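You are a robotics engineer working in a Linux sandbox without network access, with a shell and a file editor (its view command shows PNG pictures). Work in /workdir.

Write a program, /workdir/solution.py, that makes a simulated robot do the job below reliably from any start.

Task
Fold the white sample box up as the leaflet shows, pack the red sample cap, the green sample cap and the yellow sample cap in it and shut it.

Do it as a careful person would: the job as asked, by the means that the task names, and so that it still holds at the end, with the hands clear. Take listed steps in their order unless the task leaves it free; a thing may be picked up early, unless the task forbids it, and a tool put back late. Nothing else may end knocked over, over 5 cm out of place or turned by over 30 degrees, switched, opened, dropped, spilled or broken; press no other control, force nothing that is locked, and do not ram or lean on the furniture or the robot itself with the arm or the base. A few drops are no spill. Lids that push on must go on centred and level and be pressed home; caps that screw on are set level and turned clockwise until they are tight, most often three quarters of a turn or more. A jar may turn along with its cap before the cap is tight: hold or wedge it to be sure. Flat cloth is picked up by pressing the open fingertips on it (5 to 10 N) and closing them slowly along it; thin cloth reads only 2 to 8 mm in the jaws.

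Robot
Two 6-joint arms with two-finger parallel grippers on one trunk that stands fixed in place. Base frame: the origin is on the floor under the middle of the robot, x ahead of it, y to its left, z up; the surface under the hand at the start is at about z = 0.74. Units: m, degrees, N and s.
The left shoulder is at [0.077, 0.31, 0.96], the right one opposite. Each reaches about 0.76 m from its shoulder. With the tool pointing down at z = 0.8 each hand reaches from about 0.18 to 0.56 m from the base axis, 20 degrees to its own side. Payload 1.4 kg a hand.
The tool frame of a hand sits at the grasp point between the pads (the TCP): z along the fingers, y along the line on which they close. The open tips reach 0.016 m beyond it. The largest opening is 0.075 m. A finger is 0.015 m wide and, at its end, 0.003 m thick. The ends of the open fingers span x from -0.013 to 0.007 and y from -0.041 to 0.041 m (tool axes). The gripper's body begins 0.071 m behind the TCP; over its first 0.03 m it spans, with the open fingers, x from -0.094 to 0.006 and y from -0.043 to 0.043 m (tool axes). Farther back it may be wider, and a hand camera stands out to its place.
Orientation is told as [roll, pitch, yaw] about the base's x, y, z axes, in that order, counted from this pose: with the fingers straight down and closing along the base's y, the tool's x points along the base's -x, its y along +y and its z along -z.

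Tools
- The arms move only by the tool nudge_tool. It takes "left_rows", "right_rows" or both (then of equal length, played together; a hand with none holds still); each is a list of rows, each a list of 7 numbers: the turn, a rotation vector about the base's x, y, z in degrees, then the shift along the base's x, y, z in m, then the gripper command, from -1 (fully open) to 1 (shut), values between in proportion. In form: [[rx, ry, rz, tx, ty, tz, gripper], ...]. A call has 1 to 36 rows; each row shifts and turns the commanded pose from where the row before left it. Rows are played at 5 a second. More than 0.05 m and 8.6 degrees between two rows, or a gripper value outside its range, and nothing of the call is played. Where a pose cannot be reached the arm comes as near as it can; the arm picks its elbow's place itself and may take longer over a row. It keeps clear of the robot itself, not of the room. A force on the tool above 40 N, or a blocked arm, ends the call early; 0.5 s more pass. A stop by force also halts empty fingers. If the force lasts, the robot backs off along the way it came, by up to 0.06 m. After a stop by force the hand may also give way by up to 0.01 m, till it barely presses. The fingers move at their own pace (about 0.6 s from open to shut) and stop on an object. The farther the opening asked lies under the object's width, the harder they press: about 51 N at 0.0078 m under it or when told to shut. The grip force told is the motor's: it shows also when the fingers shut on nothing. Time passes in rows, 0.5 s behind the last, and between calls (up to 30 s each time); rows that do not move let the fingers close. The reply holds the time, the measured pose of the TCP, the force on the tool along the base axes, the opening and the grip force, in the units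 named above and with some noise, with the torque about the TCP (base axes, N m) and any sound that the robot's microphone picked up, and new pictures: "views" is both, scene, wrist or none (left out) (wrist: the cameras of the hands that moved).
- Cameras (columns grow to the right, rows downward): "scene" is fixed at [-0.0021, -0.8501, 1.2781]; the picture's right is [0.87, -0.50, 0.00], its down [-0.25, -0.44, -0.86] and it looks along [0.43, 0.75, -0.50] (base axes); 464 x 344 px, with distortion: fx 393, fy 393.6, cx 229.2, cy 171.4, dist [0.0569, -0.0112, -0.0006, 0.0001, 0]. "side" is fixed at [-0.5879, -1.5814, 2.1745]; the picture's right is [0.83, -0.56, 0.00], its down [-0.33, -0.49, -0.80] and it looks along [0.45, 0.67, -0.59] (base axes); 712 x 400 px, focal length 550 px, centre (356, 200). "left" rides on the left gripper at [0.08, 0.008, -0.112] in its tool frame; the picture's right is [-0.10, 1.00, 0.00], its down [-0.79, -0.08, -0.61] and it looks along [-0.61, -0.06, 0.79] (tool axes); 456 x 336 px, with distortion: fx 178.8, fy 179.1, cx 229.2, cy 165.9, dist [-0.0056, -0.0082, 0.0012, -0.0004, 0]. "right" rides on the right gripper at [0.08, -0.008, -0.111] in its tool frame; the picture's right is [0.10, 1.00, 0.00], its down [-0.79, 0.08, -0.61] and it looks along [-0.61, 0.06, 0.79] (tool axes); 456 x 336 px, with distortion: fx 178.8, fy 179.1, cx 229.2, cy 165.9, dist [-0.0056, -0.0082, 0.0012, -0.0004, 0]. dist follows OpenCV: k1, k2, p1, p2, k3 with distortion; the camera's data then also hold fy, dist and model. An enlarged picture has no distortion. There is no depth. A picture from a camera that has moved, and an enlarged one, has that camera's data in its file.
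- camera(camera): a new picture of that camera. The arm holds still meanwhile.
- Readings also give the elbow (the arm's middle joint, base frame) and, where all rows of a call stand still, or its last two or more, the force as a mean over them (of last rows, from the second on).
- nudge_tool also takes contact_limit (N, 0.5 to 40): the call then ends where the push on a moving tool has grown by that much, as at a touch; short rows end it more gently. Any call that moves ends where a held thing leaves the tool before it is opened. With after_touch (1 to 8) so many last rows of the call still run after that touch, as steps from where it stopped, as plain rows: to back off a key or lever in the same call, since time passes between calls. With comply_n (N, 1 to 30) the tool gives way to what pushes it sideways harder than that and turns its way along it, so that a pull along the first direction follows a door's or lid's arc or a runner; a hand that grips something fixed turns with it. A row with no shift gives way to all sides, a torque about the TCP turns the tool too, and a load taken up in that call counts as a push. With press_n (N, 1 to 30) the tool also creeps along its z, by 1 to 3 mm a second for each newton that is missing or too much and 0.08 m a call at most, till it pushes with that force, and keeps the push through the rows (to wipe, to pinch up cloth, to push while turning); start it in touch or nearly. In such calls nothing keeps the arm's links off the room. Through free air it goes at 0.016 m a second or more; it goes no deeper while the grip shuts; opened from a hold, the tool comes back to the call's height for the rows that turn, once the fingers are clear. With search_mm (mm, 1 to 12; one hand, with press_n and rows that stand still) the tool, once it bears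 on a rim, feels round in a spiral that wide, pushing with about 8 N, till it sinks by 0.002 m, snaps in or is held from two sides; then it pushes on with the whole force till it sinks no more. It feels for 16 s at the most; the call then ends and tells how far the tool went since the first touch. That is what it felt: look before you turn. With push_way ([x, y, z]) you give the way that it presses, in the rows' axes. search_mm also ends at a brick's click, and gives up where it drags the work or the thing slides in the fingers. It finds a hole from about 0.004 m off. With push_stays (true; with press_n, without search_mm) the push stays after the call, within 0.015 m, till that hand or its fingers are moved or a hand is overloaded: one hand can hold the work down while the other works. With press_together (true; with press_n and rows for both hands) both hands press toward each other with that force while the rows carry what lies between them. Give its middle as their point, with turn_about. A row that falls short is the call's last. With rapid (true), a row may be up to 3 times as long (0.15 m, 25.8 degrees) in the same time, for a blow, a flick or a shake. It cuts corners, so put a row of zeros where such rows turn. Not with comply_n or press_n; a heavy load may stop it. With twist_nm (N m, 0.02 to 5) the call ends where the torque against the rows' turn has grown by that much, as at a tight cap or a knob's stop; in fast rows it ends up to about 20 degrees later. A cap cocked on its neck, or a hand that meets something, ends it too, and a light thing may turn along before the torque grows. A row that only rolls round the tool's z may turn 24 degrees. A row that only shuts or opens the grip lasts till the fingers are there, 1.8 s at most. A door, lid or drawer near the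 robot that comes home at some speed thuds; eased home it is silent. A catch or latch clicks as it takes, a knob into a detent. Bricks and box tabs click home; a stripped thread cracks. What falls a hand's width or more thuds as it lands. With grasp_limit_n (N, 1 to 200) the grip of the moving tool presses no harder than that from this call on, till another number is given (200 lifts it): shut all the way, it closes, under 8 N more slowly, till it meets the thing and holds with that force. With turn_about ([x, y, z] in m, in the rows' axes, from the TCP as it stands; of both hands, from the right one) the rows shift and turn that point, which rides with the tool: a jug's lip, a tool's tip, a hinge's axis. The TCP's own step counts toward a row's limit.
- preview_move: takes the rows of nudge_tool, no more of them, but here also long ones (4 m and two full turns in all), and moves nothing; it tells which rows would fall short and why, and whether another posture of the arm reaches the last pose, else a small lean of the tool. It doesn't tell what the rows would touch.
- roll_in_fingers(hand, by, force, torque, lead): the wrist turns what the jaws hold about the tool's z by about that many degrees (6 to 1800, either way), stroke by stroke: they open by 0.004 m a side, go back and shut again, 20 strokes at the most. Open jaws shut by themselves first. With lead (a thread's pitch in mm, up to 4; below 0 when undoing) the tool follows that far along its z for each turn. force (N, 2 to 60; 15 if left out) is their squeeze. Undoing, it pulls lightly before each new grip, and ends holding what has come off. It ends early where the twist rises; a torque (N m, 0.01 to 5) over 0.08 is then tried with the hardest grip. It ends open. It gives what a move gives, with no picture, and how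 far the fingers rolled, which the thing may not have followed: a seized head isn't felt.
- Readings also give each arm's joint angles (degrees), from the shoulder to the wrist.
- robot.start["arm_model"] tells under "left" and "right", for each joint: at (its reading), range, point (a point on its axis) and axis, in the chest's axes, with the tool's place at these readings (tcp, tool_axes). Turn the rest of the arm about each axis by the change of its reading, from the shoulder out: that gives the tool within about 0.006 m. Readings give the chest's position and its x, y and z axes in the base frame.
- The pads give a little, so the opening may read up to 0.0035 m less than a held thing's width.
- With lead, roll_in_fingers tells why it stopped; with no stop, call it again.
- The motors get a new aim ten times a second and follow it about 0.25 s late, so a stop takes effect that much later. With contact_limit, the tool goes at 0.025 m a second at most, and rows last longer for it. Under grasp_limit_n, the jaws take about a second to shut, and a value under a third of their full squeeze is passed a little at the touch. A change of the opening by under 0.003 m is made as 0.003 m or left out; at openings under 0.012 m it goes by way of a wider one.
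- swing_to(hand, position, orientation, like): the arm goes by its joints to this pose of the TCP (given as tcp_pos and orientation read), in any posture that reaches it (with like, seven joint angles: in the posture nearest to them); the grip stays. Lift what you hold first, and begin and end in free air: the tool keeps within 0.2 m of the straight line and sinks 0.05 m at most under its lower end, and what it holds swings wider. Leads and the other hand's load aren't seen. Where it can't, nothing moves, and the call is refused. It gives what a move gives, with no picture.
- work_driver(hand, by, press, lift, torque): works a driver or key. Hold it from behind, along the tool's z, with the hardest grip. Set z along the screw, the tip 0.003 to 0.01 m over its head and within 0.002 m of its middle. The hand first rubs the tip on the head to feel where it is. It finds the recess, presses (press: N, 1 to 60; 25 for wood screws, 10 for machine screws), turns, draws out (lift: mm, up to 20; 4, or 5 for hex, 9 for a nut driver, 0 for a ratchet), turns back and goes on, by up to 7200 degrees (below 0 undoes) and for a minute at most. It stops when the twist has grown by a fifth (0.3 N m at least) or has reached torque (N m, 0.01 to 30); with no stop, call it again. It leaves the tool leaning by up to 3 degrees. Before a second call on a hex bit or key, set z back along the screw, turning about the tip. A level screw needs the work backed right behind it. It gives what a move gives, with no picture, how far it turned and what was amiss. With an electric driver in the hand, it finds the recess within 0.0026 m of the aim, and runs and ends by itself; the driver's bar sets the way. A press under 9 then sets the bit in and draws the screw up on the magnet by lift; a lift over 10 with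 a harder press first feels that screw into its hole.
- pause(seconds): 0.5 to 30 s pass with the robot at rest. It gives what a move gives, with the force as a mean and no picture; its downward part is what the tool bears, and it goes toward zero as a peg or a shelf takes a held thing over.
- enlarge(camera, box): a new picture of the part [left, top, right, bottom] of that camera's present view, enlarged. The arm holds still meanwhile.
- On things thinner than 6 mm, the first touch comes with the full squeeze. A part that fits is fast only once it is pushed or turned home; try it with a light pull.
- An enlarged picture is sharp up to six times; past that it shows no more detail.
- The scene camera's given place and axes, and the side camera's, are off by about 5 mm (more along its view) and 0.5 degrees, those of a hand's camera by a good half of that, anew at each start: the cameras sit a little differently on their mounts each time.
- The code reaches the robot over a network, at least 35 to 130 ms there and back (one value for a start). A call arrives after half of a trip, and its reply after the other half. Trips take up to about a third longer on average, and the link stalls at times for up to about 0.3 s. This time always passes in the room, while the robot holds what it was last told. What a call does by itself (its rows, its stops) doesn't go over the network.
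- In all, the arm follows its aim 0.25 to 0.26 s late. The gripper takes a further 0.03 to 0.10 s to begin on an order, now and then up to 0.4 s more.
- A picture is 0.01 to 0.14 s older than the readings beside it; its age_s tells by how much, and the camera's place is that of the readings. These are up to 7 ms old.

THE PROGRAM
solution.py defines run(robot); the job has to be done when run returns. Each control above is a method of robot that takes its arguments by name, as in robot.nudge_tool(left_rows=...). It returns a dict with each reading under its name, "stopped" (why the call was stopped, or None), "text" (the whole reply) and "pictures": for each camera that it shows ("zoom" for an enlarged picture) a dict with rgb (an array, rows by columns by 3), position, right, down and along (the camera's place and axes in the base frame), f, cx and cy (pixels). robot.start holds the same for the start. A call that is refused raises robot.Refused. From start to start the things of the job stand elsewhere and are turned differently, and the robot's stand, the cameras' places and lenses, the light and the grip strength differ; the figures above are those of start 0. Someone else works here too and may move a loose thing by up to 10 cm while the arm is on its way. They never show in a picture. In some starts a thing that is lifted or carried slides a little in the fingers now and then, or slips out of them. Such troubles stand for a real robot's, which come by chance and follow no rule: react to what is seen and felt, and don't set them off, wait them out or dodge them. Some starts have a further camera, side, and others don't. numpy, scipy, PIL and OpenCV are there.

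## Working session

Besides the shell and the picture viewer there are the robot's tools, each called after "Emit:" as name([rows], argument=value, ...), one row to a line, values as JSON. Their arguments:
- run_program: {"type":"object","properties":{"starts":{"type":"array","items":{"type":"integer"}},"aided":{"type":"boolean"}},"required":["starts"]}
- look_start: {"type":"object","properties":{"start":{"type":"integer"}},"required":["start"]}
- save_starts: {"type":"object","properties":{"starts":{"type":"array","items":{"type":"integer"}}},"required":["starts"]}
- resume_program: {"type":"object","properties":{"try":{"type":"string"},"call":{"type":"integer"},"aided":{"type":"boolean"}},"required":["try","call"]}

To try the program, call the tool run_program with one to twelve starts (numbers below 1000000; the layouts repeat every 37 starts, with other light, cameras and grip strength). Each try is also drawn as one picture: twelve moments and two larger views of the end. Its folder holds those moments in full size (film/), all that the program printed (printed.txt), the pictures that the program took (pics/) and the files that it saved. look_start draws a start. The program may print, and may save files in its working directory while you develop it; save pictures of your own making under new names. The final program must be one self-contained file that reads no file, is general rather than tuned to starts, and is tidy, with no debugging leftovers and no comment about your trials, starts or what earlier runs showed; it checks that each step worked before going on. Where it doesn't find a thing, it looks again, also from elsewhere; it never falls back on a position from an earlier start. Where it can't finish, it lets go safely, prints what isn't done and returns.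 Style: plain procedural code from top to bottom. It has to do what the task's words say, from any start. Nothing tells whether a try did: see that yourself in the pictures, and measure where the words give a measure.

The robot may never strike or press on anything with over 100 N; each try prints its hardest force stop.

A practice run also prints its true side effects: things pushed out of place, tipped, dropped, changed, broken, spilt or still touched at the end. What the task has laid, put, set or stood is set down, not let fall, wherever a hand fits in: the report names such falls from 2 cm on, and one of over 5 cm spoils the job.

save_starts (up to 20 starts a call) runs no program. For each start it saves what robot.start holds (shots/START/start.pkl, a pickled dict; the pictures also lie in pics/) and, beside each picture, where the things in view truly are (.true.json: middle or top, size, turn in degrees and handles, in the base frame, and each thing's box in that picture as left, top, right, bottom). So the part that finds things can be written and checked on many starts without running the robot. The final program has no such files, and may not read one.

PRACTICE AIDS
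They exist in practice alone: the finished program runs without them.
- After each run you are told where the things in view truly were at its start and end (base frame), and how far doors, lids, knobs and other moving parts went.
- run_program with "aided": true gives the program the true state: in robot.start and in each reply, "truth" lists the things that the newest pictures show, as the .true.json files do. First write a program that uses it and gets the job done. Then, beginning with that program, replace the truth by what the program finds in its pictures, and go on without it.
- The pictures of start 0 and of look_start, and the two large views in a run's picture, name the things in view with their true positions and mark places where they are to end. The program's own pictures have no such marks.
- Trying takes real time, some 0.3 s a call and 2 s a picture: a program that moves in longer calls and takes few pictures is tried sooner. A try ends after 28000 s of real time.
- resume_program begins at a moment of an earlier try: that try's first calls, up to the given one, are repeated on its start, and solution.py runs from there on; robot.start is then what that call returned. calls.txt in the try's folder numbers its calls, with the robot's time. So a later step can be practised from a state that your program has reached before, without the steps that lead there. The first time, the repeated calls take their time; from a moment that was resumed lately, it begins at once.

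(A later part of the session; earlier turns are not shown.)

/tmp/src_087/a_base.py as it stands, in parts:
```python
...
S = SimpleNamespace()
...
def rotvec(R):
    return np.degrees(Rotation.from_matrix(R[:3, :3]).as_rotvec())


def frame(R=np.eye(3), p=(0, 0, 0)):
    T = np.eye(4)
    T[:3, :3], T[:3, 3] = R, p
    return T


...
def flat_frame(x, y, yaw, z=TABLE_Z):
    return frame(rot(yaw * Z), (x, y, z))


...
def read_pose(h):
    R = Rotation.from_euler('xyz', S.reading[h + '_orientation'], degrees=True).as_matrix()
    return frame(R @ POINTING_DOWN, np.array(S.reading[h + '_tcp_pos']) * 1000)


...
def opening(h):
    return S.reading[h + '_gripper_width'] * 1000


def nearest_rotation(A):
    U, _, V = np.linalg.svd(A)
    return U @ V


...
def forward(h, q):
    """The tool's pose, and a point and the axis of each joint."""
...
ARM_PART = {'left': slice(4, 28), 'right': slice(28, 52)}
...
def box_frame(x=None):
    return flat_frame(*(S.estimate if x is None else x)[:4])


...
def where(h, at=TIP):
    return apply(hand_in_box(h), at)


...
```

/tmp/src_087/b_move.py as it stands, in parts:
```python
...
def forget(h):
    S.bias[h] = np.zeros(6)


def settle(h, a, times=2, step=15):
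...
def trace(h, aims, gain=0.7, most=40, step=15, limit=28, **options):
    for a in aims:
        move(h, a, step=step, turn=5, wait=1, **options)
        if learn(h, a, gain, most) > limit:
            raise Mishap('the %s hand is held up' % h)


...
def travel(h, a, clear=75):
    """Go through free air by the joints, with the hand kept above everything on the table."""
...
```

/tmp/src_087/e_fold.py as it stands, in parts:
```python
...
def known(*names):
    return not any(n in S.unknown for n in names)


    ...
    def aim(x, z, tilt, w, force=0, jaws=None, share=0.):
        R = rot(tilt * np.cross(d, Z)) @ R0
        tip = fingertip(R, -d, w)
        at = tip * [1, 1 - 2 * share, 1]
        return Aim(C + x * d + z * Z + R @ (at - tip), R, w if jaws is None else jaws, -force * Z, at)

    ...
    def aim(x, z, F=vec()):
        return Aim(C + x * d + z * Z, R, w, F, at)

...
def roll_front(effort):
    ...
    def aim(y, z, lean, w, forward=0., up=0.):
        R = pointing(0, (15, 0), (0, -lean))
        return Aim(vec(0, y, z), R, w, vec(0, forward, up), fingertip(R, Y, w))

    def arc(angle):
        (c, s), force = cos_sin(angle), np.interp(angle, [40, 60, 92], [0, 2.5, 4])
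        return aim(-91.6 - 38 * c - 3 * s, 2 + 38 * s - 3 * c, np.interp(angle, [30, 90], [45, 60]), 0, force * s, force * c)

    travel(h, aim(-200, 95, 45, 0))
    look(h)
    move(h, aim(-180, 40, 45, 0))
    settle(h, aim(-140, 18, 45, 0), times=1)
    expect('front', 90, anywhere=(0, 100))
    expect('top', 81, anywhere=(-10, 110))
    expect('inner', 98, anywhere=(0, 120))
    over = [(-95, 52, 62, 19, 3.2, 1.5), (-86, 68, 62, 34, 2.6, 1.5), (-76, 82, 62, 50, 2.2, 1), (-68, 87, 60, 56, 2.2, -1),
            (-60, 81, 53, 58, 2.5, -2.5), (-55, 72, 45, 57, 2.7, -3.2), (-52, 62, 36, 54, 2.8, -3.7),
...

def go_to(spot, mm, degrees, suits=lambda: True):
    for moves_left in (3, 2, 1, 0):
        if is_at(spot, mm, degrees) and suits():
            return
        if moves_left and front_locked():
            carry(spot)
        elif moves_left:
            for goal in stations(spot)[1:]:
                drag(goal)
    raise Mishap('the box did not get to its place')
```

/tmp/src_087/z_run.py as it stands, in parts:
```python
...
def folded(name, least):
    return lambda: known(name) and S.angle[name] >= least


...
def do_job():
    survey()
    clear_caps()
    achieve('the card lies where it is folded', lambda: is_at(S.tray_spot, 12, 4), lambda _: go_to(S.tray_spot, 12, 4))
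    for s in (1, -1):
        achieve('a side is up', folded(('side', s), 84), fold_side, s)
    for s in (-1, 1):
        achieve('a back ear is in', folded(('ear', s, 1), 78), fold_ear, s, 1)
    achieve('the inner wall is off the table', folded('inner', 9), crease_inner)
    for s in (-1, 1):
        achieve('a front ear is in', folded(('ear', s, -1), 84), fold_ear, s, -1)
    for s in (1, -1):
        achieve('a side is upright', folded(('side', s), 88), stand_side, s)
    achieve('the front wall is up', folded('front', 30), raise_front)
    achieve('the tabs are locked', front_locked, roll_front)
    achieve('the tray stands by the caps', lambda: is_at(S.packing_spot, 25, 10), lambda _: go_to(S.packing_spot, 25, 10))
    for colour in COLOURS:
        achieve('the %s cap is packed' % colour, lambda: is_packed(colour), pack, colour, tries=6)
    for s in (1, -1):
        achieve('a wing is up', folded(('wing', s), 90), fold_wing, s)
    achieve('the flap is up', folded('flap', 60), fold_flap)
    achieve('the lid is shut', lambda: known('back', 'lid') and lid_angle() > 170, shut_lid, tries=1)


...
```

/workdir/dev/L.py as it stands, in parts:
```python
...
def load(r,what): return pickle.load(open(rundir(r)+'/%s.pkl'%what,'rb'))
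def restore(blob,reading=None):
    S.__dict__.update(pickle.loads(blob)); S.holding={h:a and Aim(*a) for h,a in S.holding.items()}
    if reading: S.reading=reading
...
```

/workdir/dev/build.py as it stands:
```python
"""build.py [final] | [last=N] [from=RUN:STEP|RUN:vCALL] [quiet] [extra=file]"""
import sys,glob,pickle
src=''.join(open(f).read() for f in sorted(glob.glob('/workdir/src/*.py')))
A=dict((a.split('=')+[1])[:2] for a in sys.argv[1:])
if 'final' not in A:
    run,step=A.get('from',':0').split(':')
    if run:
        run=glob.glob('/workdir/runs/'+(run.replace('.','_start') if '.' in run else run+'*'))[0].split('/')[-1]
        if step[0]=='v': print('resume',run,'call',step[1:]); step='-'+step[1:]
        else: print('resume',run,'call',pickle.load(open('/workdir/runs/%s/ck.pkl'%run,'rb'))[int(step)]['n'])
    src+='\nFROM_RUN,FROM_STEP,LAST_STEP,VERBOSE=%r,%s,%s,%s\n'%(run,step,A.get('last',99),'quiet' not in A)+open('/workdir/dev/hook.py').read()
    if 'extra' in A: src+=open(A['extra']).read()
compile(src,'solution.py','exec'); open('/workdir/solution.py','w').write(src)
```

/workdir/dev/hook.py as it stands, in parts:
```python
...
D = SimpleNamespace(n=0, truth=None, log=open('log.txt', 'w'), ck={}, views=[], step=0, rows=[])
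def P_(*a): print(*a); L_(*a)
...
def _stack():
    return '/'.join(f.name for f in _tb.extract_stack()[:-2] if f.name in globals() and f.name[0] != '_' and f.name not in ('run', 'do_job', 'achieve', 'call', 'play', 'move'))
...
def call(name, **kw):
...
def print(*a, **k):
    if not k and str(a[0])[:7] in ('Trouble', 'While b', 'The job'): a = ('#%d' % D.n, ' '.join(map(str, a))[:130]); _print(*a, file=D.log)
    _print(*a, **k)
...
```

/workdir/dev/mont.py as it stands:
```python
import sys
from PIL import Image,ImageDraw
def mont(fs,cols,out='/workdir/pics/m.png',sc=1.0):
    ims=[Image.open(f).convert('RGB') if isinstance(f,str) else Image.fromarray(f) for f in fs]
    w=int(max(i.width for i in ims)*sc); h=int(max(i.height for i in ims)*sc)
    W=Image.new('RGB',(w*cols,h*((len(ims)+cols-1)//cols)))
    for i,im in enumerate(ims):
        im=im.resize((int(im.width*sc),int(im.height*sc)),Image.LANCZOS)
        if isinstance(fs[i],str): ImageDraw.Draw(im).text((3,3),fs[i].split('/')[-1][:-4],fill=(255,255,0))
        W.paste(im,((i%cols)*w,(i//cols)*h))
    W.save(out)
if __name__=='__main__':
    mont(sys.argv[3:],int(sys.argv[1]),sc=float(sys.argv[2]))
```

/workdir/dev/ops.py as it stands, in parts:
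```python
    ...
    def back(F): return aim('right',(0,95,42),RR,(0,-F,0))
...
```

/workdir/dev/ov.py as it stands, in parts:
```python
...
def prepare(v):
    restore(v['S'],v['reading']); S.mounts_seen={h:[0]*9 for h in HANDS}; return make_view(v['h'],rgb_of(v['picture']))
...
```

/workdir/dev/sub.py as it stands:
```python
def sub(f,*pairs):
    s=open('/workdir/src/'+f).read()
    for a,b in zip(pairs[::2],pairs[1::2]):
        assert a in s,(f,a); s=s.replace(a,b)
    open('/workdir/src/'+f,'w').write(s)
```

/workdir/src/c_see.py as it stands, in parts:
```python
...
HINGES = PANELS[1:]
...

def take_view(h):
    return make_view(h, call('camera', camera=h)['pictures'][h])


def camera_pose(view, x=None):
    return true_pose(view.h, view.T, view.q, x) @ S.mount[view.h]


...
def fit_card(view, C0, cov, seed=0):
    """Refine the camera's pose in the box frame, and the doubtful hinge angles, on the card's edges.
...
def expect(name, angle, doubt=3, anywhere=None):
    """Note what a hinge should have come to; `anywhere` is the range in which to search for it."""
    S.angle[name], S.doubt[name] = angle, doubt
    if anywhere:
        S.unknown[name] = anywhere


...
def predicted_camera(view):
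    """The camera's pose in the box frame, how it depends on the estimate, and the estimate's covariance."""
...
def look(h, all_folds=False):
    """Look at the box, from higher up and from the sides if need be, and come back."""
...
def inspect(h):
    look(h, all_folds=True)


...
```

View /workdir/pics/m.png

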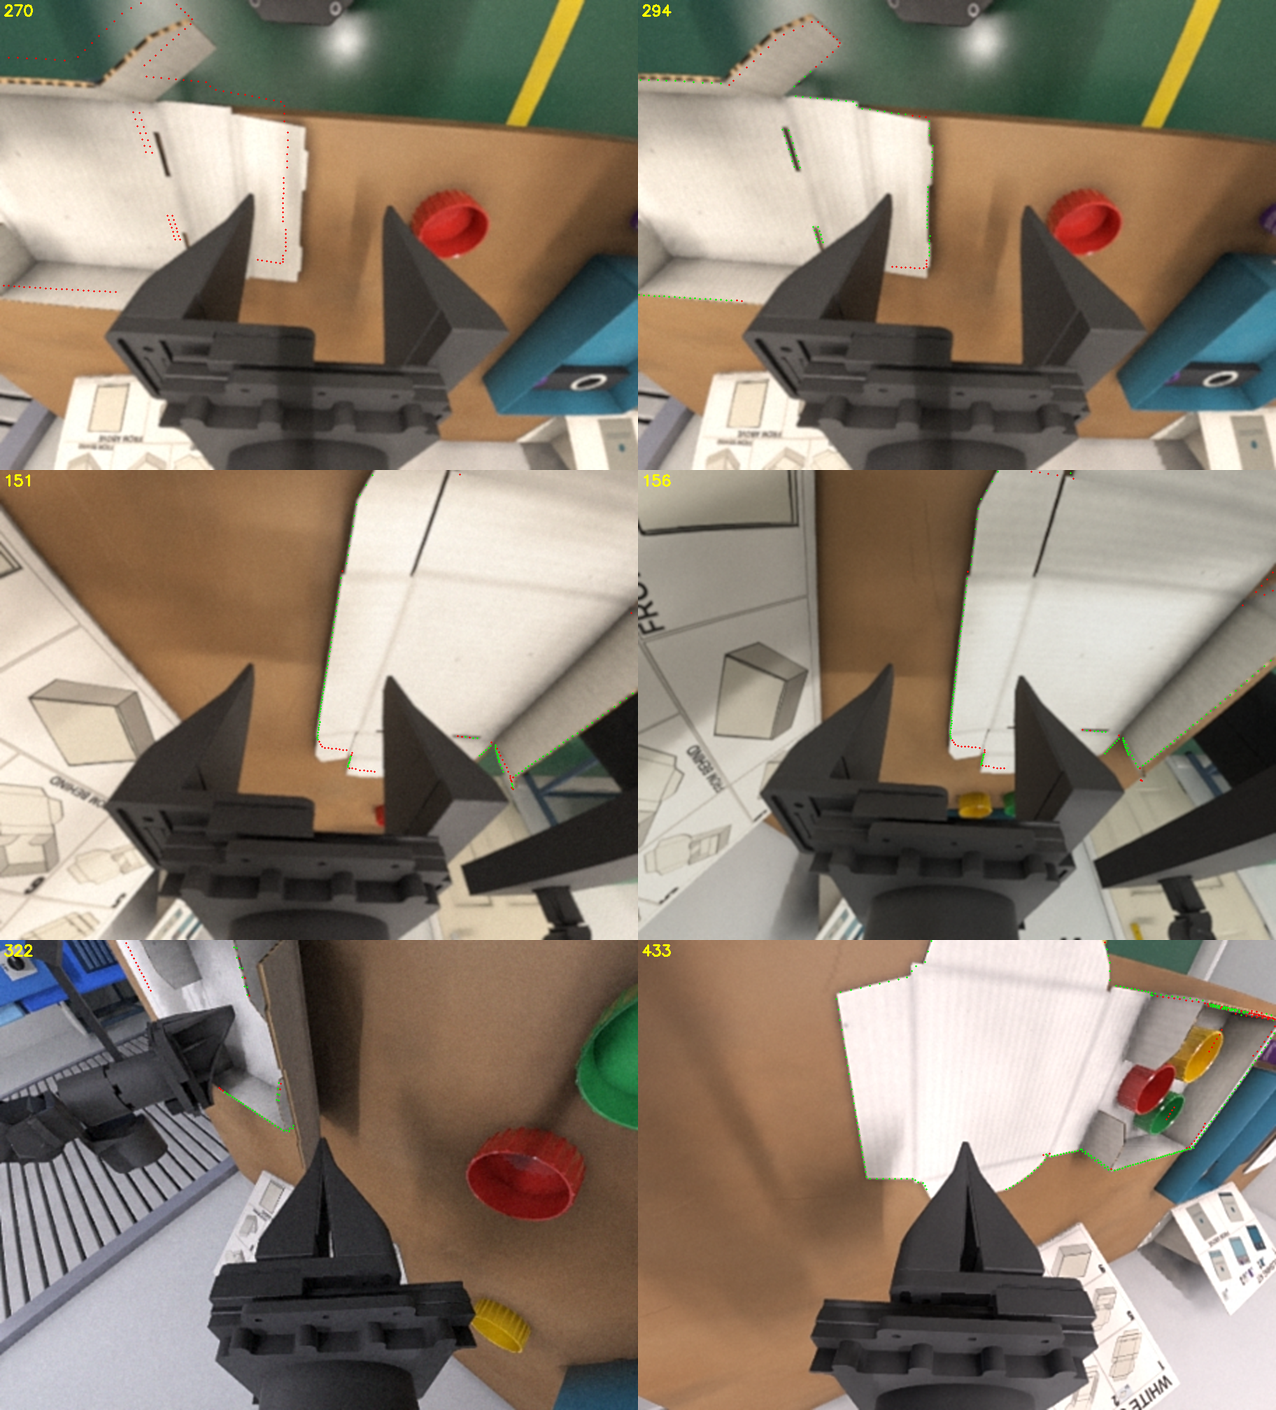

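```bash
cd /workdir; cat > dev/v8.py <<'E'
"""v8.py RUN.START from to: the camera's left-over error, in tool axes, from a wide fit"""
exec(open('/workdir/dev/ov.py').read().split("if __name__")[0])
for v in load(sys.argv[1],'views'):
    if not int(sys.argv[2])<=v['n']<=int(sys.argv[3]) or v['h']!=sys.argv[4]: continue
    view=prepare(v); T=v['truth']
    for k in list(S.unknown): expect(k,S.angle[k],8)
    S.unknown={}
    C,H,x,cov=predicted_camera(view)
    part=ARM_PART[view.h]; c2=cov.copy(); i=np.arange(part.stop-6,part.stop); c2[i,i]=np.array([4,4,4,3,3,3.])**2
    V=H@c2@H.T
    best=max((fit_card(view,C,V,s) for s in range(16)),key=lambda f:f.score)
    Hand=inv(C@inv(S.mount[view.h]))@best.C@inv(S.mount[view.h])
    print(v['n'],v['stack'].split('/')[-4][:8],v['stack'].split('/')[-3][:8],'%d/%.2f'%(best.hits,best.share),'d',Hand[:3,3].round(0),'r',rotvec(Hand).round(1),'q',view.q.round(0),'age %.2f'%v['picture'].get('age_s',-1))
E
python3 dev/v8.py 087.4 60 160 right;python3 dev/v8.py 087.4 250 310 right
```

```text
77 crease pinch 129/0.91 d [ 2. -1. -1.] r [-0.3  0.2 -0.6] q [ 16.  53.  61.  62.  80. -71.] age 0.02
86 crease pinch 135/0.92 d [ 4. 15.  5.] r [-1.2  1.3 -0.1] q [ 15.  65.  35.  74.  81. -71.] age 0.04
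88 crease pinch 164/0.91 d [-4. -6. -1.] r [0.6 0.4 0.7] q [ 16.  52.  48.  74.  81. -69.] age 0.04Traceback (most recent call last):
  File "/workdir/dev/v8.py", line 13, in <module>
    print(v['n'],v['stack'].split('/')[-4][:8],v['stack'].split('/')[-3][:8],'%d/%.2f'%(best.hits,best.share),'d',Hand[:3,3].round(0),'r',rotvec(Hand).round(1),'q',view.q.round(0),'age %.2f'%v['picture'].get('age_s',-1))
                 ~~~~~~~~~~~~~~~~~~~~~^^^^
IndexError: list index out of range
Traceback (most recent call last):
  File "/workdir/dev/v8.py", line 13, in <module>
    print(v['n'],v['stack'].split('/')[-4][:8],v['stack'].split('/')[-3][:8],'%d/%.2f'%(best.hits,best.share),'d',Hand[:3,3].round(0),'r',rotvec(Hand).round(1),'q',view.q.round(0),'age %.2f'%v['picture'].get('age_s',-1))
                 ~~~~~~~~~~~~~~~~~~~~~^^^^
IndexError: list index out of range
```

```bash
cd /workdir; sed -i "s#v\['stack'\].split('/')\[-4\]\[:8\],v\['stack'\].split('/')\[-3\]\[:8\]#v['stack'].replace('/take_view','').replace('/make_view','')[-18:]#" dev/v8.py; python3 dev/v8.py 087.4 100 160 right;python3 dev/v8.py 087.4 250 310 right;  python3 dev/v8.py 087.14 140 170 right
```

```text
103 /crease/pinch/look 130/0.94 d [ 1. -0. -1.] r [-0.2  0.3 -0.3] q [ 15.  52.  62.  61.  80. -70.] age 0.05
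112 ease/pinch/inspect 133/0.87 d [ 4. 27.  6.] r [-1.2  2.2 -0. ] q [ 14.  70.  23.  79.  80. -71.] age 0.04
114 ease/pinch/inspect 167/0.90 d [-2.  2. -2.] r [-0.   0.1 -0.2] q [ 16.  52.  49.  74.  80. -70.] age 0.04
122 recover/overlook 396/0.97 d [-1.  1. -0.] r [ 0.1 -0.   0.1] q [ 23.   2. 106.  69.  90.  26.] age 0.05
124 recover/overlook 328/0.96 d [ 0.  0. -0.] r [-0.1  0.   0.2] q [-19.  -1. 108.  70.  90. -16.] age 0.03
129 /crease/pinch/look 130/0.94 d [ 1.  0. -0.] r [-0.2  0.3 -0.2] q [ 15.  53.  60.  63.  80. -71.] age 0.05
138 ease/pinch/inspect 142/0.92 d [ 4. 24.  6.] r [-1.4  1.9 -0. ] q [ 14.  70.  24.  79.  80. -72.] age 0.04
140 ease/pinch/inspect 169/0.91 d [-2. -1. -1.] r [ 0.3 -0.  -0.2] q [ 15.  50.  51.  73.  81. -70.] age 0.03
142 /crease/pinch/look 133/0.94 d [1. 3. 2.] r [-0.7  0.1  0.1] q [ 15.  52.  62.  62.  80. -70.] age 0.02
151 ease/pinch/inspect 120/0.83 d [ 2. 19.  5.] r [-1.4  2.5 -0.4] q [ 14.  70.  24.  78.  80. -72.] age 0.04
153 ease/pinch/inspect 166/0.89 d [-5. -9. -2.] r [-0.  -0.3 -0.3] q [ 15.  51.  50.  73.  81. -71.] age 0.04
160 ide/push_over/look 131/0.90 d [0. 3. 1.] r [-0.2  0.3 -0.2] q [ 11.  57.  51.  72.  69. -75.] age 0.04
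257 fold_ear/inspect 224/0.85 d [1. 1. 1.] r [-0.4  0.1 -0.3] q [ -6.  18. 123.  38.  70.  63.] age 0.04
261 /crease/pinch/look 165/0.99 d [ 1. -1.  1.] r [-0.1 -0.2 -0. ] q [46. 55. 58. 65. 92. 52.] age 0.05
270 ease/pinch/inspect 124/0.95 d [  9. -13.  15.] r [2.4 1.9 0.5] q [50. 71. 23. 81. 90. 55.] age 0.05
278 recover/overlook 345/0.95 d [-0.  5. -1.] r [-0.1  0.2  0.6] q [ 24.   2. 106.  69.  90.  28.] age 0.04
280 recover/overlook 354/0.91 d [ 2.  4. -0.] r [-0.   0.2  0.8] q [-19.  -1. 109.  70.  91. -15.] age 0.05
285 /crease/pinch/look 163/0.99 d [ 1. -2.  1.] r [-0.1 -0.6 -0.2] q [46. 54. 59. 64. 92. 50.] age 0.02
294 ease/pinch/inspect 125/0.91 d [ 7. -3. 10.] r [1.8 1.5 0.8] q [50. 70. 24. 81. 90. 54.] age 0.02
296 /crease/pinch/look 143/0.96 d [-10.  15.  -0.] r [-0.3 -0.7  0.5] q [46. 60. 49. 71. 92. 51.] age 0.05
305 ease/pinch/inspect 124/0.91 d [-1.  2.  3.] r [ 0.3 -0.   0.5] q [49. 65. 36. 76. 90. 53.] age 0.03
308 ear_hand/hold/look 236/0.91 d [-3.  5.  2.] r [ 0.  -0.4  0.1] q [ 10.  31. 102.  39.  71.  15.] age 0.02
147 /crease/pinch/look 151/0.94 d [ 2.  2. -1.] r [-0.5 -0.2 -0.3] q [  9.  49.  68.  60.  78. -76.] age 0.04
156 ease/pinch/inspect 130/0.76 d [ 7. 22.  4.] r [-1.3  1.  -0. ] q [  8.  63.  38.  73.  79. -76.] age 0.04
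158 /crease/pinch/look 145/0.86 d [ -5. -20.  -3.] r [ 0.1 -0.2  0.1] q [  9.  59.  51.  68.  78. -75.] age 0.03
167 ease/pinch/inspect 134/0.84 d [ 3. 18.  7.] r [-2.   1.1  0.2] q [  8.  65.  34.  74.  80. -76.] age 0.03
```

```bash
cd /workdir; cat > /tmp/q.py <<'E'
exec(open('/workdir/dev/ov.py').read().split("if __name__")[0])
R={r[0]:r for r in load('087.4','rows')}
for v in load('087.4','views'):
    if v['n'] in (86,88,103,112,114,138,270,294,305):
        view=prepare(v); T=view.T; F=forward('right',view.q)[0]
        prev=R[v['n']-1][4]
        print(v['n'],(T-F)[:3,3].round(1),'tcp',T[:3,3].round(0),'prev',(np.array(prev['right_tcp_pos'])*1000).round(0),np.array(prev['right_joint angles']),v['reading']['right_joint angles'],'sent',S.sent['right'][0][:3,3].round(0),'dt %.1f'%(v['reading']['clock']-prev['clock']), 'cam',(inv(T)@np.r_[np.array(v['picture']['position'])*1000,1])[:3].round(1))
print(load('087.4','rows')[110][4])
E
python3 /tmp/q.py; python3 - <<'E'
import json,glob
f=sorted(glob.glob('/workdir/runs/087_start4/pics/*right.json'))[12]; print(f,open(f).read()[:900])
E
```

```text
/workdir/runs/087_start4/pics/108_right.json {"position": [0.53, -0.2744, 0.9917], "right": [-0.9978, -0.0167, -0.0642], "down": [-0.0589, 0.6656, 0.7439], "along": [0.0303, 0.746, -0.6652], "f": 178.8, "cx": 229.2, "cy": 165.9, "fy": 179.1, "dist": [-0.0056, -0.0082, 0.0012, -0.0004, 0], "model": "radial", "age_s": 0.04}Traceback (most recent call last):
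  File "/tmp/q.py", line 1, in <module>
    exec(open('/workdir/dev/ov.py').read().split("if __name__")[0])
    ~~~~^^^^^^^^^^^^^^^^^^^^^^^^^^^^^^^^^^^^^^^^^^^^^^^^^^^^^^^^^^^
  File "<string>", line 3, in <module>
ModuleNotFoundError: No module named 'mont'
```

```bash
cd /workdir; export PYTHONPATH=/workdir/dev; python3 /tmp/q.py
```

```text
Traceback (most recent call last):
  File "/tmp/q.py", line 1, in <module>
    exec(open('/workdir/dev/ov.py').read().split("if __name__")[0])
    ~~~~^^^^^^^^^^^^^^^^^^^^^^^^^^^^^^^^^^^^^^^^^^^^^^^^^^^^^^^^^^^
  File "<string>", line 2, in <module>
  File "<string>", line 4, in <module>
  File "<string>", line 12, in <module>
ModuleNotFoundError: No module named 'cv2'
```

```bash
cd /workdir; cp /tmp/q.py dev/q.py; python3 dev/q.py
```

```text
86 [ 0.  -0.1 -0.2] tcp [ 569. -179.  842.] prev [ 569. -179.  842.] [ 15.   64.9   0.   35.4  73.5  80.7 -71.1] [15.0, 64.9, 0.0, 35.4, 73.5, 80.7, -71.1] sent [ 572. -181.  843.] dt 0.0 cam [  80.2   -7.4 -110.1]
88 [-0.   0.2  0. ] tcp [ 534. -175.  897.] prev [ 534. -175.  897.] [ 16.4  51.7   0.   48.   74.   80.9 -68.8] [16.4, 51.7, 0.0, 48.0, 74.0, 80.9, -68.8] sent [ 535. -175.  897.] dt 0.0 cam [  79.7   -8.3 -111.6]
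103 [ 0.   0.5 -0.1] tcp [ 526. -185.  830.] prev [ 526. -185.  830.] [ 15.3  52.2   0.   62.2  61.4  80.  -70.5] [15.3, 52.2, 0.0, 62.2, 61.4, 80.0, -70.5] sent [ 526. -182.  826.] dt 0.0 cam [  79.3   -8.4 -111.6]
112 [-0.1  0.6  0.4] tcp [ 580. -181.  847.] prev [ 580. -181.  847.] [ 14.2  70.5   0.   23.3  79.1  80.1 -71.4] [14.2, 70.5, 0.0, 23.3, 79.1, 80.1, -71.4] sent [ 578. -182.  844.] dt 0.0 cam [  79.2   -7.7 -113.2]
114 [0.2 0.5 0.2] tcp [ 533. -182.  894.] prev [ 533. -182.  894.] [ 15.5  51.7   0.   48.6  74.4  80.2 -70.3] [15.5, 51.7, 0.0, 48.6, 74.4, 80.2, -70.3] sent [ 535. -181.  902.] dt 0.0 cam [  79.9   -8.2 -110.4]
138 [-0.1 -0.2 -0.4] tcp [ 582. -183.  848.] prev [ 582. -183.  848.] [ 14.1  70.1   0.   23.7  78.8  80.4 -71.5] [14.1, 70.1, 0.0, 23.7, 78.8, 80.4, -71.5] sent [ 580. -183.  844.] dt 0.0 cam [  79.2   -8.1 -113.3]
270 [0.2 0.  0.1] tcp [366. 113. 849.] prev [366. 113. 849.] [49.5 70.7  0.  23.3 81.2 89.8 54.7] [49.5, 70.7, 0.0, 23.3, 81.2, 89.8, 54.7] sent [365. 109. 846.] dt 0.0 cam [  79.6   -6.5 -112.1]
294 [-0.4  0.5 -0.1] tcp [362. 111. 850.] prev [362. 111. 850.] [49.5 70.   0.  24.4 81.4 89.7 54.4] [49.5, 70.0, 0.0, 24.4, 81.4, 89.7, 54.4] sent [362. 108. 846.] dt 0.0 cam [  80.1   -7.7 -114. ]
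305 [-0.1  0.1  0.2] tcp [358. 102. 846.] prev [358. 102. 846.] [49.3 64.7  0.  35.8 76.  89.9 53.3] [49.3, 64.7, 0.0, 35.8, 76.0, 89.9, 53.3] sent [360. 100. 846.] dt 0.0 cam [  80.3   -8.3 -111.1]
{'stopped': None, 'clock': 182.2, 'left_tcp_pos': [0.2973, 0.3878, 0.9565], 'left_orientation': [1.4, -3.1, -0.2], 'left_contact_force': [-1.1, -0.8, -0.5], 'left_ft_torque': [0.02, -0.01, -0.02], 'left_gripper_width': 0.075, 'left_grasp_force': 0.1, 'left_joint angles': [-17.1, 2.1, 0.0, 107.4, 67.2, 90.4, -17.3], 'left_elbow': [0.088, 0.3089, 1.2241], 'right_tcp_pos': [0.5803, -0.1808, 0.8474], 'right_orientation': [-3.7, -11.7, 86.7], 'right_contact_force': [-2.0, -0.9, 0.1], 'right_ft_torque': [0.01, -0.03, -0.02], 'right_gripper_width': 0.075, 'right_grasp_force': 0.0, 'right_joint angles': [14.2, 70.5, 0.0, 23.3, 79.1, 80.1, -71.4], 'right_elbow': [0.321, -0.2338, 1.048], "right joints allow a turn about the tool's z of": [0.0, -40.0], 'chest position': [-0.0001, 0.0, 0.9599], 'chest axes': [[1.0, 0.0, 0.0], [0.0, 1.0, 0.0], [0.0, 0.0, 1.0]]}
```

```bash
cd /workdir; cat > dev/q.py <<'E'
exec(open('/workdir/dev/ov.py').read().split("if __name__")[0])
def pose(p): return frame(nearest_rotation(np.array([p[k] for k in ('right','down','along')]).T),np.array(p['position'])*1000)
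for r in ('087.4','087.14','087.1'):
  M={}; A=[]
  for v in load(r,'views'):
    restore(v['S'],v['reading']); h=v['h']; T=read_pose(h); C=pose(v['picture'])
    M.setdefault(h,inv(T)@C); D=inv(T)@C@inv(M[h]); A.append((norm(D[:3,3]),norm(rotvec(D))))
    if A[-1][0]>4 or A[-1][1]>1: print(r,v['n'],v['stack'][-40:-20],D[:3,3].round(1),rotvec(D).round(1))
  print(np.percentile(A,[50,90],axis=0).round(2))
print(load('087.4','rows')[111][4])
E
python3 dev/q.py
```

```text
[[0.46 0.07]
 [1.41 0.13]]
[[0.67 0.08]
 [1.69 0.13]]
[[0.66 0.08]
 [1.35 0.13]]
{'stopped': None, 'taken': ''}
```

```bash
cd /workdir; cat > dev/q.py <<'E'
exec(open('/workdir/dev/ov.py').read().split("if __name__")[0])
SH={('side',1):'rs',('side',-1):'ls',('ear',1,-1):'rfe',('ear',1,1):'rbe',('ear',-1,-1):'lfe',('ear',-1,1):'lbe','front':'fw','top':'wt','inner':'iw','back':'bw','lid':'l','flap':'lf',('wing',1):'rlw',('wing',-1):'llw'}
for v in load(sys.argv[1],'views'):
    if not int(sys.argv[2])<=v['n']<=int(sys.argv[3]) or v['h']!='right': continue
    view=prepare(v); T=v['truth']; S.unknown={}
    for k in HINGES:
        if SH[k] in T: expect(k,T[SH[k]]['now'],0.5)
    C,H,x,cov=predicted_camera(view)
    c2=cov.copy(); i=np.arange(46,52); c2[i,i]=np.array([10,10,10,3,3,3.])**2
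    best=max((fit_card(view,C,H@c2@H.T,s) for s in range(24)),key=lambda f:f.score)
    B=flat_frame(*np.array(T['']['centre'][:2])*1000,T['']['yaw'])
    Ct=B@best.C; Cr=view.T@S.mount['right']; Cm=camera_pose(view)
    print(v['n'],'%d/%.2f'%(best.hits,best.share),'true-read',(Ct-Cr)[:3,3].round(0),rotvec(Ct@inv(Cr)).round(1),'model-read',(Cm-Cr)[:3,3].round(0),rotvec(Cm@inv(Cr)).round(1),'q',view.q.round(0))
print(S.estimate[28:].round(1))
E
python3 dev/q.py 087.4 100 142 | sed 's/  */ /g;s/\. / /g';python3 dev/q.py 087.4 255 306 | sed 's/  */ /g;s/\. / /g'
```

```text
103 130/0.94 true-read [12 -2 -0.] [-1.1 2.5 3 ] model-read [-2 3 -2.] [-0.9 2.5 3.2] q [ 15 52 62 61 80 -70.]
112 140/0.90 true-read [ -4 -3 -14.] [-2 5.5 3.2] model-read [-1 4 -2.] [-1.2 2.6 3.3] q [ 14 70 23 79 80 -71.]
114 168/0.90 true-read [13 -0 1.] [-1 2.4 3.1] model-read [-1 4 -1.] [-1.1 2.5 3.3] q [ 16 52 49 74 80 -70.]
122 396/0.96 true-read [ 3 -5 2.] [-1.3 1.9 2.8] model-read [-8 -5 3.] [-1.1 2.5 3.2] q [ 23 2 106 69 90 26.]
124 334/0.97 true-read [ 5 -1 3.] [1.1 2.3 2.9] model-read [-7 1 3.] [1 2.4 3.3] q [-19 -1 108 70 90 -16.]
129 130/0.94 true-read [11 -1 -1.] [-1 2.5 3.1] model-read [-2 3 -1.] [-0.8 2.5 3.2] q [ 15 53 60 63 80 -71.]
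138 140/0.92 true-read [ -3 -2 -14.] [-2 5.3 3.3] model-read [-1 4 -2.] [-1.2 2.6 3.4] q [ 14 70 24 79 80 -72.]
140 169/0.91 true-read [14 1 1.] [-0.9 2 3.1] model-read [-2 4 -1.] [-1.1 2.5 3.4] q [ 15 50 51 73 81 -70.]
142 134/0.94 true-read [12 -0 -1.] [-0.9 2.8 3.2] model-read [-2 3 -1.] [-0.8 2.5 3.3] q [ 15 52 62 62 80 -70.]
[ 0.2 -0 1.2 2.8 0.1 -3 -0 0 -0.3 -0.4 -0.3 0.1 0.4 3.2 0.1 -0.3 -0.3 0 -0.1 -0 -0.3 -0 -0.1 0 ]
257 223/0.84 true-read [-2 -0 1.] [0.5 1.1 2.4] model-read [-13 3 3.] [0.4 1.6 3 ] q [ -6 18 123 38 70 63.]
261 165/0.99 true-read [ 8 -10 -1.] [-2.4 1.9 2.5] model-read [-7 -8 2.] [-2.3 2.4 3.3] q [46 55 58 65 92 52.]
270 126/0.93 true-read [ -1 -21 -15.] [-5.2 3.8 3.1] model-read [-7 -8 -0.] [-2.7 2 3.2] q [50 71 23 81 90 55.]
278 362/0.93 true-read [ 6 -6 4.] [-1 2.8 3 ] model-read [-8 -5 5.] [-1.2 2.5 3.2] q [ 24 2 106 69 90 28.]
280 351/0.89 true-read [5 4 5.] [0.4 2.6 2.6] model-read [-7 1 5.] [1.1 2.4 3.3] q [-19 -1 109 70 91 -15.]
285 164/0.99 true-read [ 6 -11 -1.] [-2.5 1.7 3 ] model-read [-7 -8 3.] [-2.5 2.4 3.3] q [46 54 59 64 92 50.]
294 123/0.91 true-read [ -0 -21 -11.] [-4.7 3.3 3.3] model-read [-7 -8 -0.] [-2.7 1.8 3.3] q [50 70 24 81 90 54.]
296 142/0.96 true-read [ 5 -12 -1.] [-2.4 1.8 3.3] model-read [-7 -9 1.] [-2.1 2.7 3.1] q [46 60 49 71 92 51.]
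305 124/0.91 true-read [ 2 -17 -5.] [-3 1.9 3.7] model-read [-7 -8 0.] [-2.7 2 3.3] q [49 65 36 76 90 53.]
[ 0.2 0.2 0.7 3.1 -0.1 -3.1 -0.1 0.1 -0.3 -0.3 -0.2 -0 -0.4 3.3 0.6 -0.3 -0.4 0 -0.1 0.1 0.2 -0 -0.1 -0 ]
```

```bash
cd /workdir; cat > solution.py <<'E'
import numpy as np, cv2
def run(robot):
    print(robot.start['clock'], robot.start['right_joint angles'])
    ims=[]
    for i in range(4):
        p=robot.camera(camera='right')['pictures']['right']; ims.append(cv2.cvtColor(p['rgb'],cv2.COLOR_RGB2GRAY).astype(np.float32))
        print(p['position'],p['age_s'],np.round(cv2.phaseCorrelate(ims[0][:150],ims[-1][:150])[0],2))
        if i>0:
            r=robot.pause(seconds=0.5); print(r['clock'],r['right_joint angles'],r['right_tcp_pos'])
E
grep -n '' runs/087_start4/calls.txt | sed -n '268,272p' | cut -c1-200
```

```text
268:268 445.2 s nudge_tool
269:269 447.9 s nudge_tool
270:270 448.0 s camera
271:271 449.5 s nudge_tool
272:272 450.5 s nudge_tool
```

Emit:
resume_program(try="087_start4", call=269)

```text
start 4: the program ran to its end; ended at 452 s after 7 calls; force stops 0; side effects: none; picture: runs/089_start4/film.png
truly, at the start (base frame, m): white sample box middle [0.506, -0.145, 0.741], turned 178.0 degrees; red sample cap middle [0.403, 0.203, 0.753], turned 28.0 degrees; white sample box inside top [0.506, -0.147, 0.743], turned 178.0 degrees; green sample cap middle [0.742, 0.218, 0.753], turned -159.0 degrees; yellow sample cap middle [0.594, 0.281, 0.753], turned 117.0 degrees; white sample box right side middle [0.394, -0.142, 0.741], turned to 0.0 degrees (shut 90.0, open 0.0); white sample box right front ear middle [0.398, -0.025, 0.741], turned to -0.0 degrees (shut 90.0, open 0.0); purple paste jar middle [0.385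, 0.395, 0.759], turned -90.0 degrees; white sample box right back ear middle [0.391, -0.259, 0.741], turned to 0.0 degrees (shut 90.0, open 0.0); white paste jar middle [0.385, 0.565, 0.759], turned -90.0 degrees; white sample box front wall middle [0.51, -0.028, 0.741], turned to -0.0 degrees (shut 90.0, open 0.0); white sample box wall top middle [0.51, 0.001, 0.741], turned to -0.0 degrees (shut 90.0, open 0.0); white sample box inner wall middle [0.511, 0.029, 0.741], turned to 0.0 degrees (shut 90.0, open 0.0); white sample box back wall middle [0.503, -0.263, 0.741], turned to -0.0 degrees (shut 90.0, open 0.0); white sample box right lid wing middle [0.398, -0.375, 0.741], turned to 0.0 degrees (shut 90.0, open 0.0); white sample box left side middle [0.619, -0.148, 0.741], turned to 0.0 degrees (shut 90.0, open 0.0)
truly, at the end (base frame, m): white sample box middle [0.404, -0.126, 0.742], turned 178.0 degrees; red sample cap middle [0.403, 0.203, 0.753], turned 28.0 degrees; white sample box inside top [0.404, -0.128, 0.743], turned 178.0 degrees; green sample cap middle [0.742, 0.218, 0.753], turned -159.0 degrees; yellow sample cap middle [0.594, 0.281, 0.753], turned 117.0 degrees; white sample box inner wall middle [0.411, 0.048, 0.744], turned to -0.5 degrees (shut 90.0, open 0.0); white sample box wall top middle [0.41, 0.02, 0.742], turned to 5.4 degrees (shut 90.0, open 0.0); white sample box front wall middle [0.409, -0.009, 0.741], turned to -0.0 degrees (shut 90.0, open 0.0); white sample box right front ear middle [0.296, -0.011, 0.76], turned to -39.0 degrees (shut 90.0, open 0.0); white sample box left front ear middle [0.518, -0.021, 0.764], turned to -43.5 degrees (shut 90.0, open 0.0); purple paste jar middle [0.385, 0.395, 0.759], turned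 -90.0 degrees; white sample box right side middle [0.31, -0.123, 0.766], turned to 72.0 degrees (shut 90.0, open 0.0); white sample box left side middle [0.494, -0.129, 0.767], turned to 83.2 degrees (shut 90.0, open 0.0); white paste jar middle [0.385, 0.565, 0.759], turned -90.0 degrees; white sample box right back ear middle [0.334, -0.21, 0.775], turned to 93.2 degrees (shut 90.0, open 0.0); white sample box left back ear middle [0.462, -0.215, 0.77], turned to 93.1 degrees (shut 90.0, open 0.0)
truly, parts that move: white sample box right side turns from 90 (shut) to 0 (open) degrees: 0 at the start, 0 to 160.7 on the way, 72 at the end; white sample box right front ear turns from 90 (shut) to 0 (open) degrees: -0 at the start, -77.3 to -0 on the way, -39 at the end; white sample box right back ear turns from 90 (shut) to 0 (open) degrees: 0 at the start, -77.3 to 172 on the way, 93.2 at the end; white sample box front wall turns from 90 (shut) to 0 (open) degrees: -0 at the start, -0.1 to 1.4 on the way, -0 at the end; white sample box wall top turns from 90 (shut) to 0 (open) degrees: -0 at the start, -0 to 5.4 on the way, 5.4 at the end; white sample box inner wall turns from 90 (shut) to 0 (open) degrees: 0 at the start, -0.5 to 0 on the way, -0.5 at the end; white sample box back wall turns from 90 (shut) to 0 (open) degrees: -0 at the start, -6.3 to -0 on the way, -0 at the end; white sample box right lid wing turns from 90 (shut) to 0 (open) degrees: 0 at the start, 0 to 0.1 on the way, 0.1 at the end
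447.9 [49.5, 70.7, 0.0, 23.3, 81.2, 89.8, 54.7]
[0.2799 0.1068 0.956 ] 0.041 [ 0. -0.]
[0.2804 0.1073 0.9602] 0.024 [-0.73 -0.53]
449.2 [49.5, 69.8, 0.0, 23.6, 80.1, 89.8, 54.7] [0.3685, 0.1176, 0.8553]
[0.2808 0.1078 0.9607] 0.032 [-0.02 -0.21]
450.4 [49.5, 69.8, 0.0, 23.5, 80.1, 89.8, 54.7] [0.3685, 0.1176, 0.8553]
[0.2809 0.1079 0.9607] 0.051 [-0.02 -0.18]
451.6 [49.5, 69.8, 0.0, 23.5, 80.1, 89.8, 54.7] [0.3685, 0.1177, 0.8553]
```

```bash
cd /workdir; ls runs/089_start4/pics | tr '\n' ' '; python3 dev/mont.py 2 1.0 $(ls runs/089_start4/pics/*right.png | tail -4)
```

```text
311_right.json 311_right.png 312_right.json 312_right.png 314_right.json 314_right.png 316_right.json 316_right.png 
```

View /workdir/pics/m.png

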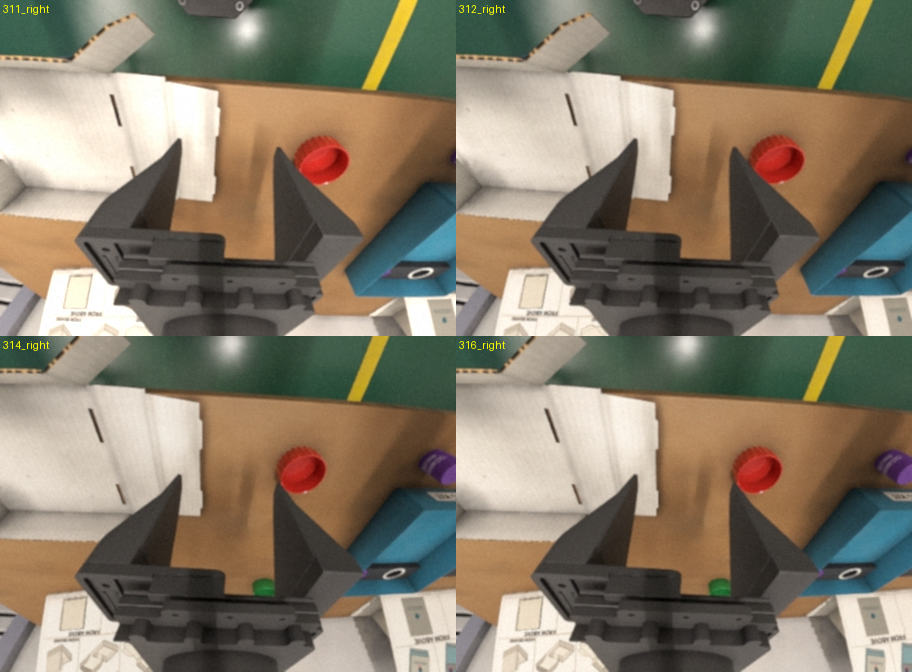

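```bash
cd /workdir; cat > /tmp/e.py <<'E'
exec(open('/workdir/dev/sub.py').read())
sub('c_see.py','''def take_view(h):
    return make_view''','''def take_view(h):
    """A picture lags behind a move, so the arm rests first."""
    call('pause', seconds=0.5)
    return make_view''')
s=open('/workdir/src/e_fold.py').read()
a=s.index("    travel(h, aim(-200, 95, 45, 0))"); b=s.index("def go_to(")
s=s[:a]+'''    travel(h, aim(-165, 110, 18, 0))
    look(h)
    move(h, aim(-195, 90, 45, 0), aim(-180, 40, 45, 0))
    settle(h, aim(-140, 18, 45, 0), times=1)
    expect('front', 52, anywhere=(20, 100))
    expect('top', 50, 15)
    expect('inner', 55, 20)
    over = [(-95, 52, 62, 19, 3.2, 1.5), (-86, 68, 62, 34, 2.6, 1.5), (-76, 82, 62, 50, 2.2, 1), (-68, 87, 60, 56, 2.2, -1),
            (-60, 81, 53, 58, 2.5, -2.5), (-55, 72, 45, 57, 2.7, -3.2), (-52, 62, 36, 54, 2.8, -3.7),
            (-51, 53, 27, 50, 3, -3.8), (-52, 44, 18, 46, 3.5, -3.5)]
    trace(h, [*map(arc, (45, 60, 75, 88)), *(aim(*p) for p in over)], most=50)
    move(h, aim(-55, 34, 10, 43, 2, -3.5), step=10)
    for force in (3, 6, 9, 12):
        move(h, aim(-57, 20, 3, 40, 0, -force), step=10, wait=1)
        if where(h)[2] < 25:
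            break
    forget(h)
    clicks = S.clicks
    for squeeze in (25, 14, 35):
        move(h, aim(-80, 18, 0, 12, 0, -2)._replace(w=0), steady=False, step=4, wait=5, grasp_limit_n=squeeze)
        for lean in (-8, 10, -10, 10, -12, 8, -15, 0):
            if S.clicks == clicks:
                move(h, aim(-86, 15, lean, 0, 0, -2), steady=False, turn=4, wait=1)
        if S.clicks > clicks:
            break
        move(h, aim(-77, 15, 0, 20, 0, -4), steady=False, wait=3)
    move(h, aim(-72, 18, 0, 32), steady=False, wait=2, grasp_limit_n=200)
    move(h, aim(-72, 100, 0, 32))
    if S.clicks > clicks:
        expect_locked()
    inspect(h)
    if front_locked():
        expect_locked()


def expect_locked():
    for name, angle in (('front', 90), ('top', 81), ('inner', 98)):
        expect(name, angle, 2)


def front_locked():
    """Unless its tabs hold it, the front wall springs halfway back."""
    return known('front') and S.angle['front'] > 80


'''+s[b:]
open('/workdir/src/e_fold.py','w').write(s)
sub('z_run.py',"folded(('side', s), 88), stand_side","folded(('side', s), 85), stand_side")
E
python3 /tmp/e.py; cat > dev/x4.py <<'E'
_move0 = move
def move(h, *a, **k):
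    _move0(h, *a, **k)
    if 'roll_front' in _stack() and where('left')[2] < 40 and where('left')[1] > -90:
        call('pause', seconds=0.5); call('camera', camera='scene'); T = D.truth
        P_('#%d w%.0f' % (D.n, opening('left')), where('left').round(0), (np.array(S.reading['left_contact_force']) @ box_frame()[:3, :3]).round(0), *['%.0f' % T[k]['now'] for k in ('fw', 'wt', 'iw')])
E
python3 dev/build.py from=087.0:13 last=13 extra=dev/x4.py
```

```text
resume 087_start0 call 263
```

Emit:
resume_program(try="087_start0", call=263, aided=true)

```text
start 0: the program ran to its end; ended at 455 s after 49 calls; force stops 0; side effects: sample carton is still touched; picture: runs/090_start0/film.png
truly, at the start (base frame, m): white sample box middle [0.533, -0.187, 0.741], turned 173.0 degrees; red sample cap middle [0.353, 0.183, 0.753], turned 56.0 degrees; white sample box inside top [0.533, -0.189, 0.743], turned 173.0 degrees; green sample cap middle [0.356, 0.006, 0.753], turned -33.0 degrees; yellow sample cap middle [0.591, 0.193, 0.753], turned -134.0 degrees; white sample box right side middle [0.422, -0.173, 0.741], turned to 0.0 degrees (shut 90.0, open 0.0); white paste jar middle [0.335, 0.465, 0.759], turned -90.0 degrees; white sample box right back ear middle [0.407, -0.289, 0.741], turned to 0.0 degrees (shut 90.0, open 0.0); purple paste jar middle [0.335, 0.295, 0.759], turned -90.0 degrees; white sample box right front ear middle [0.438, -0.056, 0.741], turned to -0.0 degrees (shut 90.0, open 0.0); white sample box back wall middle [0.518, -0.304, 0.741], turned to -0.0 degrees (shut 90.0, open 0.0); white sample box right lid wing middle [0.402, -0.405, 0.741], turned to 0.0 degrees (shut 90.0, open 0.0); white sample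 box front wall middle [0.549, -0.071, 0.741], turned to -0.0 degrees (shut 90.0, open 0.0); white sample box lid middle [0.504, -0.415, 0.741], turned to 0.0 degrees (shut 90.0, open 0.0); white sample box wall top middle [0.552, -0.042, 0.741], turned to -0.0 degrees (shut 90.0, open 0.0); white sample box inner wall middle [0.556, -0.014, 0.741], turned to 0.0 degrees (shut 90.0, open 0.0)
truly, at the end (base frame, m): white sample box middle [0.396, -0.183, 0.741], turned 177.0 degrees; red sample cap middle [0.353, 0.183, 0.753], turned 56.0 degrees; white sample box inside top [0.396, -0.185, 0.743], turned 177.0 degrees; green sample cap middle [0.409, 0.118, 0.753], turned -15.0 degrees; yellow sample cap middle [0.591, 0.193, 0.753], turned -134.0 degrees; white sample box wall top middle [0.401, -0.095, 0.793], turned to 81.7 degrees (shut 90.0, open 0.0); white sample box right back ear middle [0.334, -0.267, 0.766], turned to 92.9 degrees (shut 90.0, open 0.0); white sample box left back ear middle [0.449, -0.277, 0.767], turned to 84.7 degrees (shut 90.0, open 0.0); white sample box back wall middle [0.39, -0.3, 0.742], turned to 0.0 degrees (shut 90.0, open 0.0); white sample box inner wall middle [0.401, -0.099, 0.768], turned to 97.4 degrees (shut 90.0, open 0.0); white sample box front wall middle [0.401, -0.092, 0.767], turned to 89.5 degrees (shut 90.0, open 0.0); white sample box left side middle [0.482, -0.188, 0.767], turned to 90.4 degrees (shut 90.0, open 0.0); white sample box right side middle [0.31, -0.179, 0.767], turned to 91.1 degrees (shut 90.0, open 0.0); white sample box right front ear middle [0.344, -0.092, 0.766], turned to 89.6 degrees (shut 90.0, open 0.0); white sample box left front ear middle [0.458, -0.098, 0.767], turned to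 89.6 degrees (shut 90.0, open 0.0); white sample box lid middle [0.384, -0.412, 0.742], turned to -0.0 degrees (shut 90.0, open 0.0)
truly, parts that move: white sample box right side turns from 90 (shut) to 0 (open) degrees: 0 at the start, 0 to 91.5 on the way, 91.1 at the end; white sample box right back ear turns from 90 (shut) to 0 (open) degrees: 0 at the start, 0 to 93 on the way, 92.9 at the end; white sample box right front ear turns from 90 (shut) to 0 (open) degrees: -0 at the start, -0 to 93.8 on the way, 89.6 at the end; white sample box back wall turns from 90 (shut) to 0 (open) degrees: -0 at the start, -0 to 0.1 on the way, 0 at the end; white sample box right lid wing turns from 90 (shut) to 0 (open) degrees: 0 at the start, 0 to 0 on the way, 0 at the end; white sample box front wall turns from 90 (shut) to 0 (open) degrees: -0 at the start, -0 to 90.6 on the way, 89.5 at the end; white sample box lid turns from 90 (shut) to 0 (open) degrees: 0 at the start, 0 to 0 on the way, -0 at the end; white sample box wall top turns from 90 (shut) to 0 (open) degrees: -0 at the start, -0 to 98.5 on the way, 81.7 at the end
#284 w43 [ -2. -70.  34.] [ 0. -1.  4.] 91 96 17
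#287 w40 [ -4. -73.  30.] [ 0. -1.  5.] 91 98 24
#290 w40 [ -2. -77.  13.] [1. 1. 3.] 91 98 44
#293 w22 [ -1. -82.  13.] [-0. -2. -0.] 89 91 71
#296 w13 [ -2. -85.  14.] [ 3. -6.  1.] 90 69 109
#299 w13 [ -2. -87.  14.] [-1.  3.  2.] 90 68 108
#302 w11 [ -4. -83.  13.] [-1. -2. -0.] 90 79 102
#305 w12 [ -2. -87.  14.] [-4.  5.  5.] 90 76 103
#308 w11 [ -3. -83.  13.] [-0. -3.  0.] 90 82 98
13@263 the tabs are locked x1: box 389,-182,178 (396,-183,177) rs=91 ls=91 rfe=94(90) rbe=94 lfe=94(90) lbe=85 fw=90 wt=81 iw=98
calls 312 clock 455.3
```

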